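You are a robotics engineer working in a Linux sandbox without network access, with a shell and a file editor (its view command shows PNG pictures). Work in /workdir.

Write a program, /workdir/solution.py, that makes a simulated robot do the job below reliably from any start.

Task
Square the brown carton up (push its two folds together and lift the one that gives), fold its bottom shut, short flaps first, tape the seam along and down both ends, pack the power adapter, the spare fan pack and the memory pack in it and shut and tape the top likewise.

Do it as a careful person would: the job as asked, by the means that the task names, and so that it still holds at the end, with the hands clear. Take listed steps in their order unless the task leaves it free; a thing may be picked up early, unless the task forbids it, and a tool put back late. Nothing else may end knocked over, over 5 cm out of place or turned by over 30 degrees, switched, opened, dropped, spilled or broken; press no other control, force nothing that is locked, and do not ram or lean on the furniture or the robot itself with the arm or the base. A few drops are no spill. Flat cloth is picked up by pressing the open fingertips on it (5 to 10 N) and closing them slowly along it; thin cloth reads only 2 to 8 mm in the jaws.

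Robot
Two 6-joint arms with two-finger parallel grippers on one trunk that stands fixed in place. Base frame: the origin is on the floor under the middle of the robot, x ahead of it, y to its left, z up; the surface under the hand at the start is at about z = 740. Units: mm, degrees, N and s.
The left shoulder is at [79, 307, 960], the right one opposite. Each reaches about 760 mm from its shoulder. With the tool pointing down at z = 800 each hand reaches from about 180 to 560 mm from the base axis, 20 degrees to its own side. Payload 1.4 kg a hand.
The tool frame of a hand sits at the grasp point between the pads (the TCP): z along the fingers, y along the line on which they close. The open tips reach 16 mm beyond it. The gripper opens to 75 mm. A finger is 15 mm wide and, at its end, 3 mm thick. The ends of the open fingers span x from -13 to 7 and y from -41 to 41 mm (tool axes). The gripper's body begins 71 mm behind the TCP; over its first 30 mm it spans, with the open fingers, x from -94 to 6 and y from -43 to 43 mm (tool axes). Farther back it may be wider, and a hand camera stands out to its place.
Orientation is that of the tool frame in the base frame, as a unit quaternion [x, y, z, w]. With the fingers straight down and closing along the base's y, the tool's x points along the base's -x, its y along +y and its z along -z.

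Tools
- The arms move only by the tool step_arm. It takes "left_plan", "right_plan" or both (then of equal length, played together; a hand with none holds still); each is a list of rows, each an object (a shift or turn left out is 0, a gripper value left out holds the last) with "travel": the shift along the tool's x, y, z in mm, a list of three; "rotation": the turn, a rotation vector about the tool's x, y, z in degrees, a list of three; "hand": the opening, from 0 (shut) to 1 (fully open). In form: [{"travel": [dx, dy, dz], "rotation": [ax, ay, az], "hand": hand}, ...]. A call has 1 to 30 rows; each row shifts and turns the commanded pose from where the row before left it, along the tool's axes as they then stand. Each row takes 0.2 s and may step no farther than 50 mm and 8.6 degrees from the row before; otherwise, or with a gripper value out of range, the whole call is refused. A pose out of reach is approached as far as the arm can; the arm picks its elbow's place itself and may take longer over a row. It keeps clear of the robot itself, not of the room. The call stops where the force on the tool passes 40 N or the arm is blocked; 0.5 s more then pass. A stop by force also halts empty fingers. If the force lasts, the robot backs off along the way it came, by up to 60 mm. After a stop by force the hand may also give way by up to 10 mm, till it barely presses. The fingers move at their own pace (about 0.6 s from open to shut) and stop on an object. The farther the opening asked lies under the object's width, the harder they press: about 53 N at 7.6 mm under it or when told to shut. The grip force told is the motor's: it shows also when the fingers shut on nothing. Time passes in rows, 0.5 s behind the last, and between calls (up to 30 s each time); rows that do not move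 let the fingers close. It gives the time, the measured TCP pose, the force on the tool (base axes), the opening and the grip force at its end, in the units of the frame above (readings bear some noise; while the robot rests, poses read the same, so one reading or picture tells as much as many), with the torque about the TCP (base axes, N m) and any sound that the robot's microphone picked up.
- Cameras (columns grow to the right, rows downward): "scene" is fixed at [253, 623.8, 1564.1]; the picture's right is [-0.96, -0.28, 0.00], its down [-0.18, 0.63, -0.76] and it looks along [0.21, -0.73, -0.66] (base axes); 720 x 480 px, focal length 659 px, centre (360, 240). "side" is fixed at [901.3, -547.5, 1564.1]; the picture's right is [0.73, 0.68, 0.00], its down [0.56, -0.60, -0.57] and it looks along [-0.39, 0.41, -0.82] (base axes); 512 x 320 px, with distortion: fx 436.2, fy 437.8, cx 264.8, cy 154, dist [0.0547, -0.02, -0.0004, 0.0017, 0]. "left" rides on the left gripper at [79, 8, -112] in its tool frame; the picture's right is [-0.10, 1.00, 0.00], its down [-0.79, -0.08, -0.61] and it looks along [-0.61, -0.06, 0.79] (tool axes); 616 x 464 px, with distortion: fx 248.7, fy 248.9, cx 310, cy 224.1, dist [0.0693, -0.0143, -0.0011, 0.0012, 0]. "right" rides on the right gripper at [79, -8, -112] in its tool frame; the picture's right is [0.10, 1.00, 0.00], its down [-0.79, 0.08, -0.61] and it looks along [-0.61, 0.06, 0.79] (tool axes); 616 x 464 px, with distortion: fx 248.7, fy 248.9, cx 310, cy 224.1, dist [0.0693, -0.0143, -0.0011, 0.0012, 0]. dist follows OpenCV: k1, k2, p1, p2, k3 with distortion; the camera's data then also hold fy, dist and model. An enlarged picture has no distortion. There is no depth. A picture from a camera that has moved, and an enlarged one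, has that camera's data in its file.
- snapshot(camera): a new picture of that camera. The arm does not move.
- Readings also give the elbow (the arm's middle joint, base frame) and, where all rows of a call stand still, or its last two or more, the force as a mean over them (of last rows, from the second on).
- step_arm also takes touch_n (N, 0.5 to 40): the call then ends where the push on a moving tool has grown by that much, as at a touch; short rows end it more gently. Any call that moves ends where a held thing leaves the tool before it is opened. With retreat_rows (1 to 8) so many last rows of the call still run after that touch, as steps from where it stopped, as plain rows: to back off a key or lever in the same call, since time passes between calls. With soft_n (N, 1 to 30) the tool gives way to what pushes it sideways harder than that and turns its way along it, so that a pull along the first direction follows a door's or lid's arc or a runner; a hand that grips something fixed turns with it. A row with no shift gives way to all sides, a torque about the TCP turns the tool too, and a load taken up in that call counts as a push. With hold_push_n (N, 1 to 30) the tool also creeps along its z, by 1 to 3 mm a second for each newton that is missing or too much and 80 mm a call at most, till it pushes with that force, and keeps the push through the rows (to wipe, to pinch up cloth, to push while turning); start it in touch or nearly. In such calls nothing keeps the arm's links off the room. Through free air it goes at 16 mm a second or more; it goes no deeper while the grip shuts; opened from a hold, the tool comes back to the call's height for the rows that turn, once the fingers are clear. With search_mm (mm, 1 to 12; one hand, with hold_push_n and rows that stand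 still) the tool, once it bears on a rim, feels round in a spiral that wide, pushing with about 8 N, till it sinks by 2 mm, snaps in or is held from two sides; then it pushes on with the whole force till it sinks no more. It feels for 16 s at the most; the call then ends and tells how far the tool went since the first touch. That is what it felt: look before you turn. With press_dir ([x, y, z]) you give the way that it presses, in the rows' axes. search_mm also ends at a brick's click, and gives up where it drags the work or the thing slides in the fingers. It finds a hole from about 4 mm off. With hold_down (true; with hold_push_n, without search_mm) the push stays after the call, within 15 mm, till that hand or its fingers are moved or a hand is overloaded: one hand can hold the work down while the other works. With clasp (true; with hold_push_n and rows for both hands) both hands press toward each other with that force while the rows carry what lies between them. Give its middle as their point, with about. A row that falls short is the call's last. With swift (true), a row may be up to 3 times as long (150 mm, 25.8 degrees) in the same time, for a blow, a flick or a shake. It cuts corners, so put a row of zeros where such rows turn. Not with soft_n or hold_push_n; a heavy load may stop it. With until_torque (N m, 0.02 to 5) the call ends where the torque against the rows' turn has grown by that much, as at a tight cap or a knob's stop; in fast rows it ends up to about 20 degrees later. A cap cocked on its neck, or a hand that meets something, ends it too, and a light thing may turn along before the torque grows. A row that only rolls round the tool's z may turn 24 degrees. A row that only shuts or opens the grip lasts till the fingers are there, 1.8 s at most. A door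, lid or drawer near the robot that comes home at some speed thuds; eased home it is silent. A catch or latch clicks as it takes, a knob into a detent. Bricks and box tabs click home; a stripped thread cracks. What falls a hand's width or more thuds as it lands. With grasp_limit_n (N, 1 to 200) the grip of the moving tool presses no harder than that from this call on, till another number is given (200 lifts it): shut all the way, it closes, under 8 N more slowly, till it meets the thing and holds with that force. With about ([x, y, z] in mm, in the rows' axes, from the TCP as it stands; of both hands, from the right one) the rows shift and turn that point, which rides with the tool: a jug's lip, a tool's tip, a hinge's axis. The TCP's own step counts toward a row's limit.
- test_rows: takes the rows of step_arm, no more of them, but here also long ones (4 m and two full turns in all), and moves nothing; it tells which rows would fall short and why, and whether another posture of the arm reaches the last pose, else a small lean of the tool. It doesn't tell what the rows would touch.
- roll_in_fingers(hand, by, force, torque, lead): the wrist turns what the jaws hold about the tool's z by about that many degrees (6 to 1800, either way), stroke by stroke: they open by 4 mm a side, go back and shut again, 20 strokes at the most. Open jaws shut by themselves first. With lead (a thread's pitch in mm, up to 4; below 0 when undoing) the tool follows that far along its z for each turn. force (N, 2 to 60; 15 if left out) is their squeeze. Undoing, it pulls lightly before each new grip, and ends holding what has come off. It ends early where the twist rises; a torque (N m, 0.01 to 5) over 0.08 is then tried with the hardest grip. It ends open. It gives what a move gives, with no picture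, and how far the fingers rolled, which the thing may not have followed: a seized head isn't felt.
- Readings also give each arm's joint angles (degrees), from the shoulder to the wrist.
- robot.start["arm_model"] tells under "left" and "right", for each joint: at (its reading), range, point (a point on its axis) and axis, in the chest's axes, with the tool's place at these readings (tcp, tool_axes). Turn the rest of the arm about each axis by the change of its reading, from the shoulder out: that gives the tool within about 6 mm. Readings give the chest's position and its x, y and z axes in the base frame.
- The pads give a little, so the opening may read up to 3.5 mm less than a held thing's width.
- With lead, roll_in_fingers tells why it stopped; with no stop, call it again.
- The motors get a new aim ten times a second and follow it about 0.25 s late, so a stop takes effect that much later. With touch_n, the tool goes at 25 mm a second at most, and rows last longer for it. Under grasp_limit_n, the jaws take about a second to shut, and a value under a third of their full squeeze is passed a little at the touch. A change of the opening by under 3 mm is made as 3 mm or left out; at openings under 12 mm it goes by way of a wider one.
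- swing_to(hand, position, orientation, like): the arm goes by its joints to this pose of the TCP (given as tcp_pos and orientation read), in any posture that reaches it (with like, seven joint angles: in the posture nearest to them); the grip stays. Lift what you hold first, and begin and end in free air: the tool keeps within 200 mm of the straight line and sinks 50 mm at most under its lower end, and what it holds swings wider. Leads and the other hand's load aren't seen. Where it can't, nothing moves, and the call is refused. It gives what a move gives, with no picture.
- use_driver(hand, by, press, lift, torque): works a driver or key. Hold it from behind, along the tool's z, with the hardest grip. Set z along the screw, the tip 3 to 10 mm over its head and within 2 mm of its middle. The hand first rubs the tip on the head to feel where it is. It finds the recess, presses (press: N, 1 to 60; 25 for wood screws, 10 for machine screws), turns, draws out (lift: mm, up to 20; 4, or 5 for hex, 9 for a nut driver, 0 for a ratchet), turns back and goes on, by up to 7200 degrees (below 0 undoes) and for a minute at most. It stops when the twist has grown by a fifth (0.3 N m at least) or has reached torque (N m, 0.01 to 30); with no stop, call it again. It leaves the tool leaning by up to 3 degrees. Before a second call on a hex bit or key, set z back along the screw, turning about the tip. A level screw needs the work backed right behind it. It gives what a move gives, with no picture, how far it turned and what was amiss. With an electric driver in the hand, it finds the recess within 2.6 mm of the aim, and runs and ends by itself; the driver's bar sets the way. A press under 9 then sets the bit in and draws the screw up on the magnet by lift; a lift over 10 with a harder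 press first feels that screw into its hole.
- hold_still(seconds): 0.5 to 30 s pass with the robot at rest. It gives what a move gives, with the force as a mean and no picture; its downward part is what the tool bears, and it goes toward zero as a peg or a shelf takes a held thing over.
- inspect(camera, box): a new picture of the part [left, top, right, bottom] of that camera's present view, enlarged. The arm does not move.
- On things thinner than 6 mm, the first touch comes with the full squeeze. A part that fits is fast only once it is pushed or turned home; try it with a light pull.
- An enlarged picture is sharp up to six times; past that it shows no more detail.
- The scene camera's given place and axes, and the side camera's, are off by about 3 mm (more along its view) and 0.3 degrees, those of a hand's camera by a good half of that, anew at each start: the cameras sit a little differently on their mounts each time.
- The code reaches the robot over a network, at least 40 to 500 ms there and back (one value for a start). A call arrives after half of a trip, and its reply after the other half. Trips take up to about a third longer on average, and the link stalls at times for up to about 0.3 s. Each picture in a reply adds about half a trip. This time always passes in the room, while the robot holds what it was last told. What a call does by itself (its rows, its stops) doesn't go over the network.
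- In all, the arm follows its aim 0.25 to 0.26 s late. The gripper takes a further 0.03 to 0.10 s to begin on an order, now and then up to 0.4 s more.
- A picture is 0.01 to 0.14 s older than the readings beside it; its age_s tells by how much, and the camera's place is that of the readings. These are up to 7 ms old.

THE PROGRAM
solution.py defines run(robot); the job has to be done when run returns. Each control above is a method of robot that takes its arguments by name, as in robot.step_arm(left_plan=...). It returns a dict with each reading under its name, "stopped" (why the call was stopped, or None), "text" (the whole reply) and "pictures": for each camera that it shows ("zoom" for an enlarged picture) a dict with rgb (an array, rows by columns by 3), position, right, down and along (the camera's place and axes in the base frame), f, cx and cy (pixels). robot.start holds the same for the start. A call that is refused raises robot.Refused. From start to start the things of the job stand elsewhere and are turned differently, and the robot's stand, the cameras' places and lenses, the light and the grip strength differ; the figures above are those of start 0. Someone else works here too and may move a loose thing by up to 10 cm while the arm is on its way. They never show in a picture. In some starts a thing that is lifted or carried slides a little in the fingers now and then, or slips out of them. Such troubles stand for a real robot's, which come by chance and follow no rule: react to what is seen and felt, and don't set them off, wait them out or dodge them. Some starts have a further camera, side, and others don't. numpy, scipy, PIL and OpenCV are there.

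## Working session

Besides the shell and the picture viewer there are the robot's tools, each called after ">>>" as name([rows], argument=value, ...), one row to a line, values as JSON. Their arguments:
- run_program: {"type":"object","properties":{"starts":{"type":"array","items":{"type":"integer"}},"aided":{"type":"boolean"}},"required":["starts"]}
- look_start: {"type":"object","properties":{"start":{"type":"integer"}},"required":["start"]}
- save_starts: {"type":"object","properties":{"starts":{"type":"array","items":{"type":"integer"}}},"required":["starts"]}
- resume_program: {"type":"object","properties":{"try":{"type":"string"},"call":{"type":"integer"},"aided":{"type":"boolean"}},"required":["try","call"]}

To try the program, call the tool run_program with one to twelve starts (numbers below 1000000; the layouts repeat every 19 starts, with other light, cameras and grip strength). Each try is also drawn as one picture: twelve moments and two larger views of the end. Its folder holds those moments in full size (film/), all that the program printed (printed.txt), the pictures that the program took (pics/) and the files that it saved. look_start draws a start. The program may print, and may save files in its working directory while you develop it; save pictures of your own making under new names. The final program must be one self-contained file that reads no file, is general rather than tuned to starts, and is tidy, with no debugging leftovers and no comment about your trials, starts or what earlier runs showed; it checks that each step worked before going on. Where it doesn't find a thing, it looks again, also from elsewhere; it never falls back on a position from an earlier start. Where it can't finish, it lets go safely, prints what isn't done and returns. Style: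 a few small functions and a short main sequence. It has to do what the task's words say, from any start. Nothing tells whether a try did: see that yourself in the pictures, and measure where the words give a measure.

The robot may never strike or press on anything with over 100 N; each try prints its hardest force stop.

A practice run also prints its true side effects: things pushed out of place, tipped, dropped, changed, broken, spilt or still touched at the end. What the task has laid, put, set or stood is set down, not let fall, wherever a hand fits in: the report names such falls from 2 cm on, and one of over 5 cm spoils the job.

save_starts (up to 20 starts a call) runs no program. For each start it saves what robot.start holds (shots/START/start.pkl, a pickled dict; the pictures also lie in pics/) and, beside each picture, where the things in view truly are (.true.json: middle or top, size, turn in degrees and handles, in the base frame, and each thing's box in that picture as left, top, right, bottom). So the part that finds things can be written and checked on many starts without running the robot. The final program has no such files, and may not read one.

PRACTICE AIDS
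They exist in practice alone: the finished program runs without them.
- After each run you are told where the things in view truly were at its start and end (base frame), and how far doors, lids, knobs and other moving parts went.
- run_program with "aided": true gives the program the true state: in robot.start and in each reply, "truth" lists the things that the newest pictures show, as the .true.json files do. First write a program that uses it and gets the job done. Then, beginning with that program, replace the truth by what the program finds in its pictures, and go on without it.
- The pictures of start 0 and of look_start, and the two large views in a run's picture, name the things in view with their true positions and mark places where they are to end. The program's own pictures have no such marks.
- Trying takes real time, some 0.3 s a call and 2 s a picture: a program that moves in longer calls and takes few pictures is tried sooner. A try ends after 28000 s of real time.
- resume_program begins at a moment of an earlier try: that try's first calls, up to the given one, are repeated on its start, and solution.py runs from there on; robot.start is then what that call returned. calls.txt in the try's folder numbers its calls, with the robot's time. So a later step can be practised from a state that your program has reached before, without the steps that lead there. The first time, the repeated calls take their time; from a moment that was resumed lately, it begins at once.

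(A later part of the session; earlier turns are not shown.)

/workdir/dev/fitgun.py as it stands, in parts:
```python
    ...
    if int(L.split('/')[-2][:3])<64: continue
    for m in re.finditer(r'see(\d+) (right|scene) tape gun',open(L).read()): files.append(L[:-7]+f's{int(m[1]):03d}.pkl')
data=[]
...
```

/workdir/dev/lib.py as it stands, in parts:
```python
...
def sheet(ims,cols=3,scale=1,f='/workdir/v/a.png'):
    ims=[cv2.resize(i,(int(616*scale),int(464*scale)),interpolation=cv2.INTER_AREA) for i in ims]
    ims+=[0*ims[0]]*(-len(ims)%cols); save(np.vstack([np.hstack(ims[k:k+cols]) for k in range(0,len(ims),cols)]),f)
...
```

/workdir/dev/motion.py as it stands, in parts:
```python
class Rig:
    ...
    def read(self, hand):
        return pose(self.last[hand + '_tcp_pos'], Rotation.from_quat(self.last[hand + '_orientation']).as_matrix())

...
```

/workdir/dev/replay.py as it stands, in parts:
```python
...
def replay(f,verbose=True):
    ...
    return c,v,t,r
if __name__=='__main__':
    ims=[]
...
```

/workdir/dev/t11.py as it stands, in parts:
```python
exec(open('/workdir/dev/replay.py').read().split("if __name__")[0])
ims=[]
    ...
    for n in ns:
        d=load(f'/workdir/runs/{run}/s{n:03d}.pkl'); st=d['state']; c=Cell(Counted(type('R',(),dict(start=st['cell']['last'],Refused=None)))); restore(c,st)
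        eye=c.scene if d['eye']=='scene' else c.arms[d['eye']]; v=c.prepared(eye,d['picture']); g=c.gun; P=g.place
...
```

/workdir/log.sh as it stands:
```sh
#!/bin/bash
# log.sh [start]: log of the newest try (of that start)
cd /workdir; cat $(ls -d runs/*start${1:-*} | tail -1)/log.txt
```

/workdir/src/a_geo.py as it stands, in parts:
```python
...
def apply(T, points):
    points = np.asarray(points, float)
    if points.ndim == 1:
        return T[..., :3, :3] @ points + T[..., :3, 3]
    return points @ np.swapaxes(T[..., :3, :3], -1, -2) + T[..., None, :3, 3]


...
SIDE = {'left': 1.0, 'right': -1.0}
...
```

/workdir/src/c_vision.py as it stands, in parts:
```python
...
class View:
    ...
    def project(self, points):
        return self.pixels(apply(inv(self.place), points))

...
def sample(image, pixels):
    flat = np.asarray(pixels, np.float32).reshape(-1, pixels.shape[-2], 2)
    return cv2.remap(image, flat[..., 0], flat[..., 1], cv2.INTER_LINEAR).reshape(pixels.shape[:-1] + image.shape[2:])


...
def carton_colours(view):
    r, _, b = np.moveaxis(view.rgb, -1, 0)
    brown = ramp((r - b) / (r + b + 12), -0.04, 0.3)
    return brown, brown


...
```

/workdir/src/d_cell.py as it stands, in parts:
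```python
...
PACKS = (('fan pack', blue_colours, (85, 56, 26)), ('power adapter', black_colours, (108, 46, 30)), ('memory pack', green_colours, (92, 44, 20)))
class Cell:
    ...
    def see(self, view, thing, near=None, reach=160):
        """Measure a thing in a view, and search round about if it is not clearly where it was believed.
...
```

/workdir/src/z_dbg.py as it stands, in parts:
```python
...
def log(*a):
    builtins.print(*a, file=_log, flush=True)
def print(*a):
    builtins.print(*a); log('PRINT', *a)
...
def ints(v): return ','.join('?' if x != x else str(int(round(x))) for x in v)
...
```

View /workdir/v/a.png

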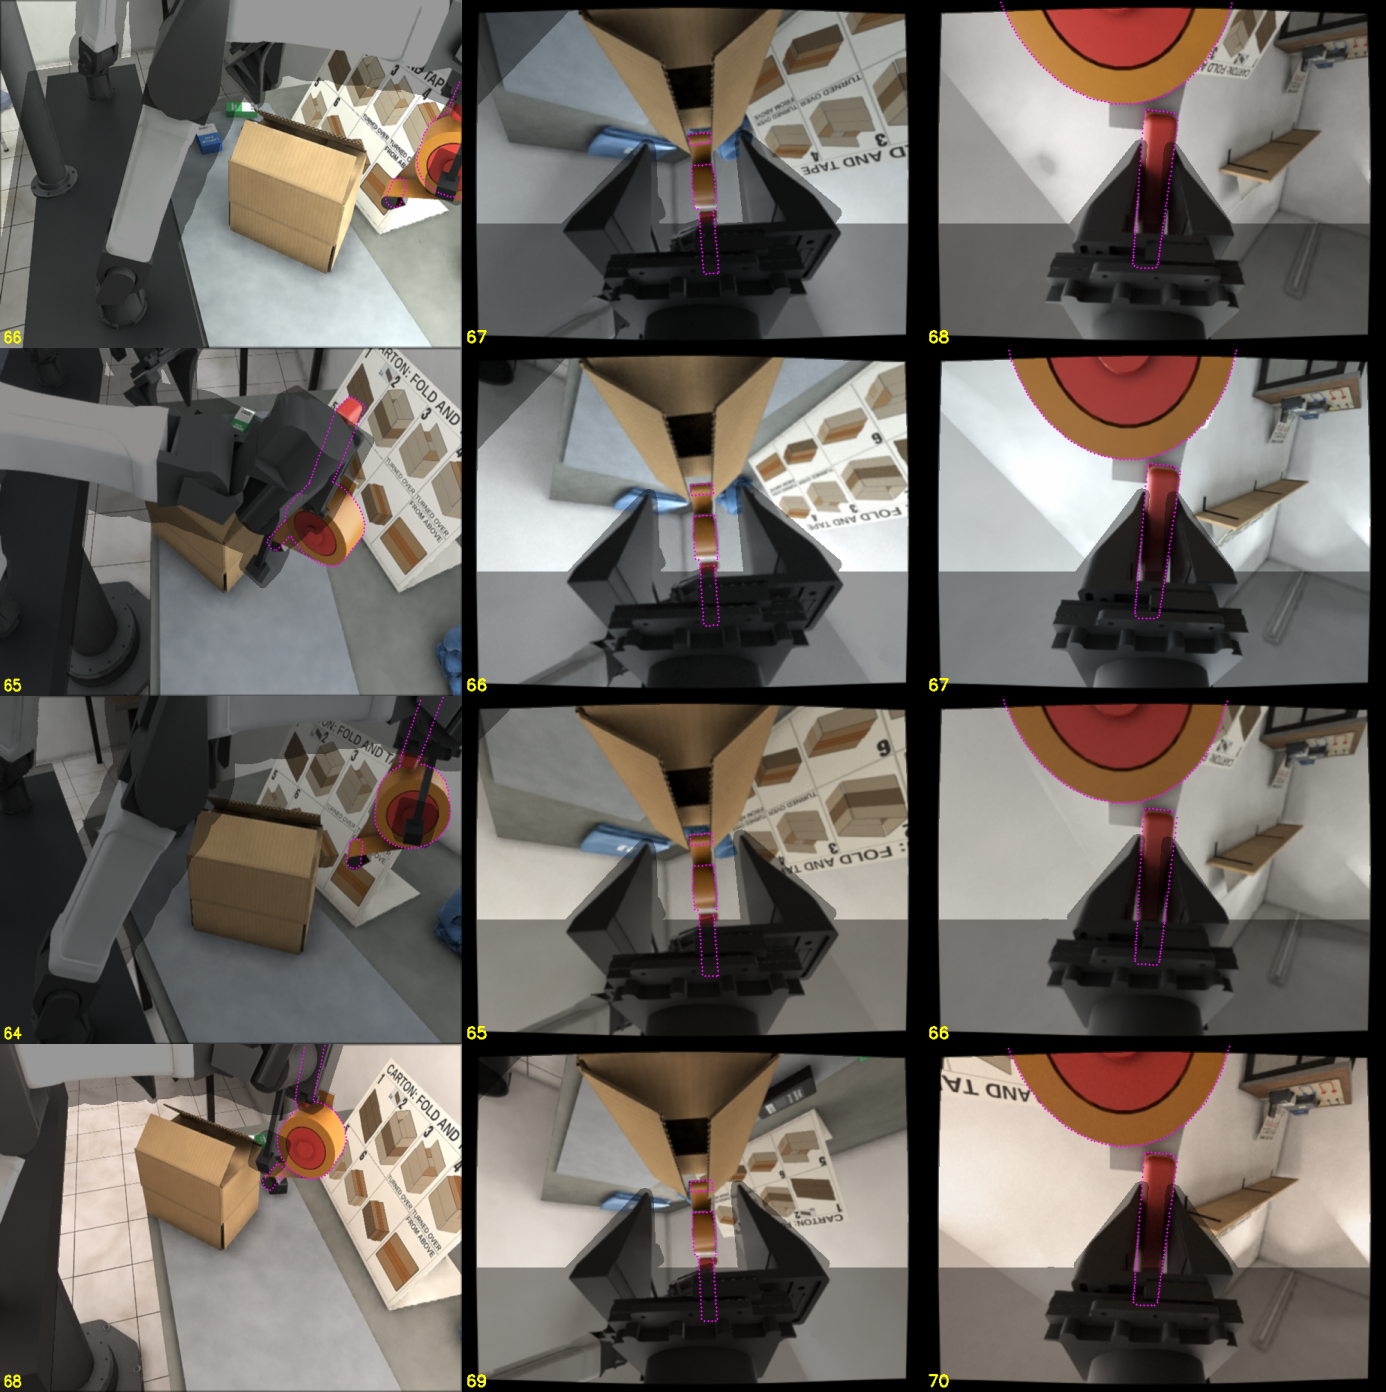

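```bash
cd /workdir && for s in 2 5 9; do ./log.sh $s | grep -B1 "^TAPE" | grep "^see" | cut -c1-60; done; cat > dev/t12.py <<'EOF'
exec(open('/workdir/dev/replay.py').read().split("if __name__")[0])
import re
ims=[]
for run in sys.argv[1:]:
    L=open(glob.glob(f'/workdir/runs/{run}/log.txt')[0]).read().split('\n')
    for k,l in enumerate(L):
        if l.startswith('TAPE'):
            n=int(re.match(r'see(\d+)',[m for m in L[:k] if m.startswith('see') and ' carton ' in m][-1])[1])
            c,v,t,r=replay(f'/workdir/runs/{run}/s{n:03d}.pkl',False); end=SIDE[v.eye.name]
            spots = np.array([(end * x, 0, 47.5) for x in range(0, 101, 20)] + [(end * 113.5, 0, z) for z in (36, 24, 12, 0, -12)])
            px=np.array([v.project(apply(t.place, spots + y * Y)) for y in (-36,-13,13,36)])
            lg=np.log(sample(v.rgb,px)+8); o=lg[...,0]-lg[...,2]; ok=sample(v.inside,px).min(0)>0.99
            print(run,v.eye.name,ints(np.where(ok,100*(np.minimum(o[1],o[2])-(o[0]+o[3])/2),np.nan)))
            im=v.rgb.astype(np.uint8).copy()
            for p in px.reshape(-1,2): cv2.circle(im,np.int32(p).tolist(),1,(0,0,255),-1)
            ims.append(im)
sheet(ims,4,0.6)
EOF
python3 dev/t12.py 072_start2 072_start5 072_start9
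```

```text
see70 right carton 0.81/124 d3.3 err 1,4,0,0 T 0,94,90,90,90
see71 left carton 0.90/120 d2.7 err 2,0,0,0 T 0,94,90,90,90 
see68 right carton 0.93/148 d3.0 err -2,3,0,0 T 0,96,90,90,9
see69 left carton 0.92/109 d2.5 err 1,-1,0,0 T 0,96,90,90,90
see71 right carton 0.91/128 d3.5 err 1,1,0,0 T 2,93,90,90,90
see72 left carton 0.88/124 d2.6 err 2,-3,0,-1 T 2,93,90,90,9
072_start2 right 70,70,71,69,67,?,?,?,?,?,?
072_start2 left -14,-13,-10,-8,-7,-3,?,?,?,?,?
072_start5 right 48,62,66,69,70,71,40,38,37,36,29
072_start5 left -16,-12,-9,-6,-3,4,42,38,42,2,?
072_start9 right 50,60,65,68,72,74,11,18,25,24,13
072_start9 left -22,-18,-15,-10,-4,5,46,?,?,?,?
```

View /workdir/v/a.png

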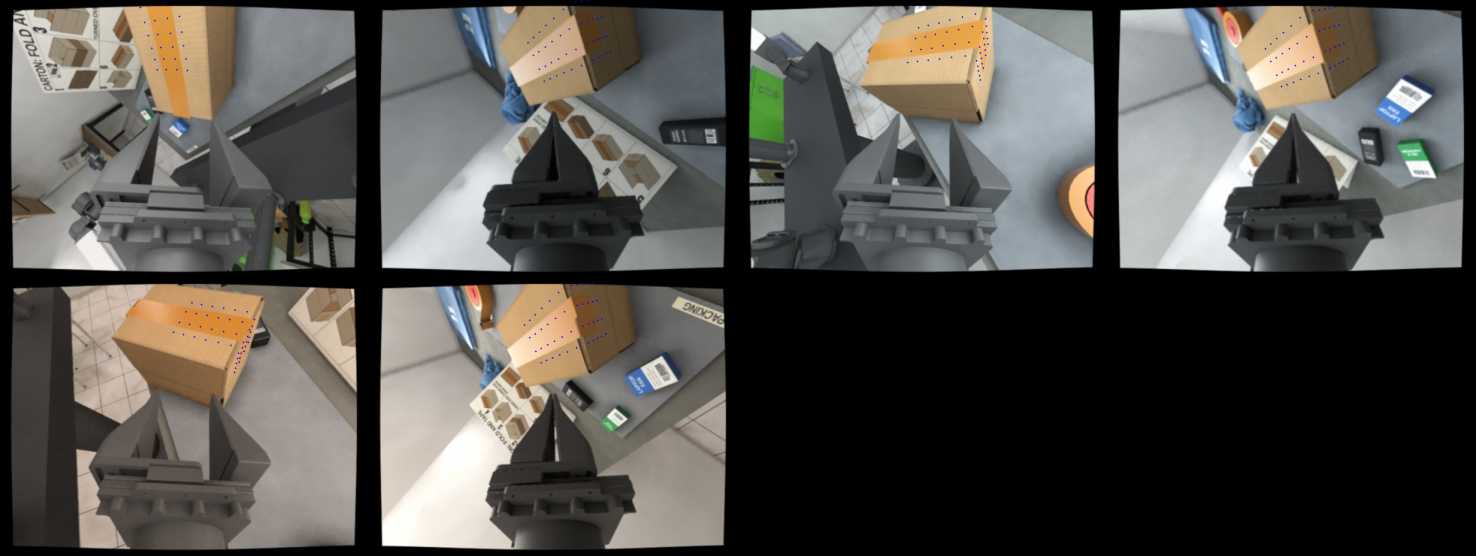

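```bash
cd /workdir && cat > dev/t13.py <<'EOF'
exec(open('/workdir/dev/replay.py').read().split("if __name__")[0])
import re
ims=[]
for run in sys.argv[1:]:
    L=open(glob.glob(f'/workdir/runs/{run}/log.txt')[0]).read().split('\n')
    for k,l in enumerate(L):
        if l.startswith('INSIDE'):
            n=int(re.match(r'see(\d+)',[m for m in L[:k] if m.startswith('see') and ' carton ' in m][-1])[1])
            c,v,t,r=replay(f'/workdir/runs/{run}/s{n:03d}.pkl',False)
            spots = np.stack(np.meshgrid(np.arange(-100, 101, 4), np.arange(-66, 67, 4), -15), -1)[:, :, 0]
            px=v.project(apply(t.place, spots)); o=[]
            for name,col,size in PACKS:
                m=col(v)[1]*v.inside; o.append([round(16*(sample(i,px)>0.5).sum()/size[0]/size[1],2) for i in (m,m*(1-carton_colours(v)[0]))])
            print(run,l,np.array(o).ravel().tolist())
            im=v.rgb.astype(np.uint8).copy()
            for p in np.r_[px[0],px[-1],px[:,0],px[:,-1]]: cv2.circle(im,np.int32(p).tolist(),1,(255,0,255),-1)
            ims.append(im)
sheet(ims,4,0.6)
EOF
python3 dev/t13.py 072_start2 072_start5
```

```text
072_start2 INSIDE fan pack 0.38 [0.4, 0.4, 0.45, 0.12, 0.0, 0.0]
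072_start5 INSIDE fan pack 0.36 [1.14, 1.11, 0.15, 0.0, 0.0, 0.0]
072_start5 INSIDE power adapter 1.38 [0.38, 0.38, 1.61, 0.91, 0.0, 0.0]
072_start5 INSIDE memory pack 0.63 [0.14, 0.14, 1.71, 1.0, 0.66, 0.65]
```

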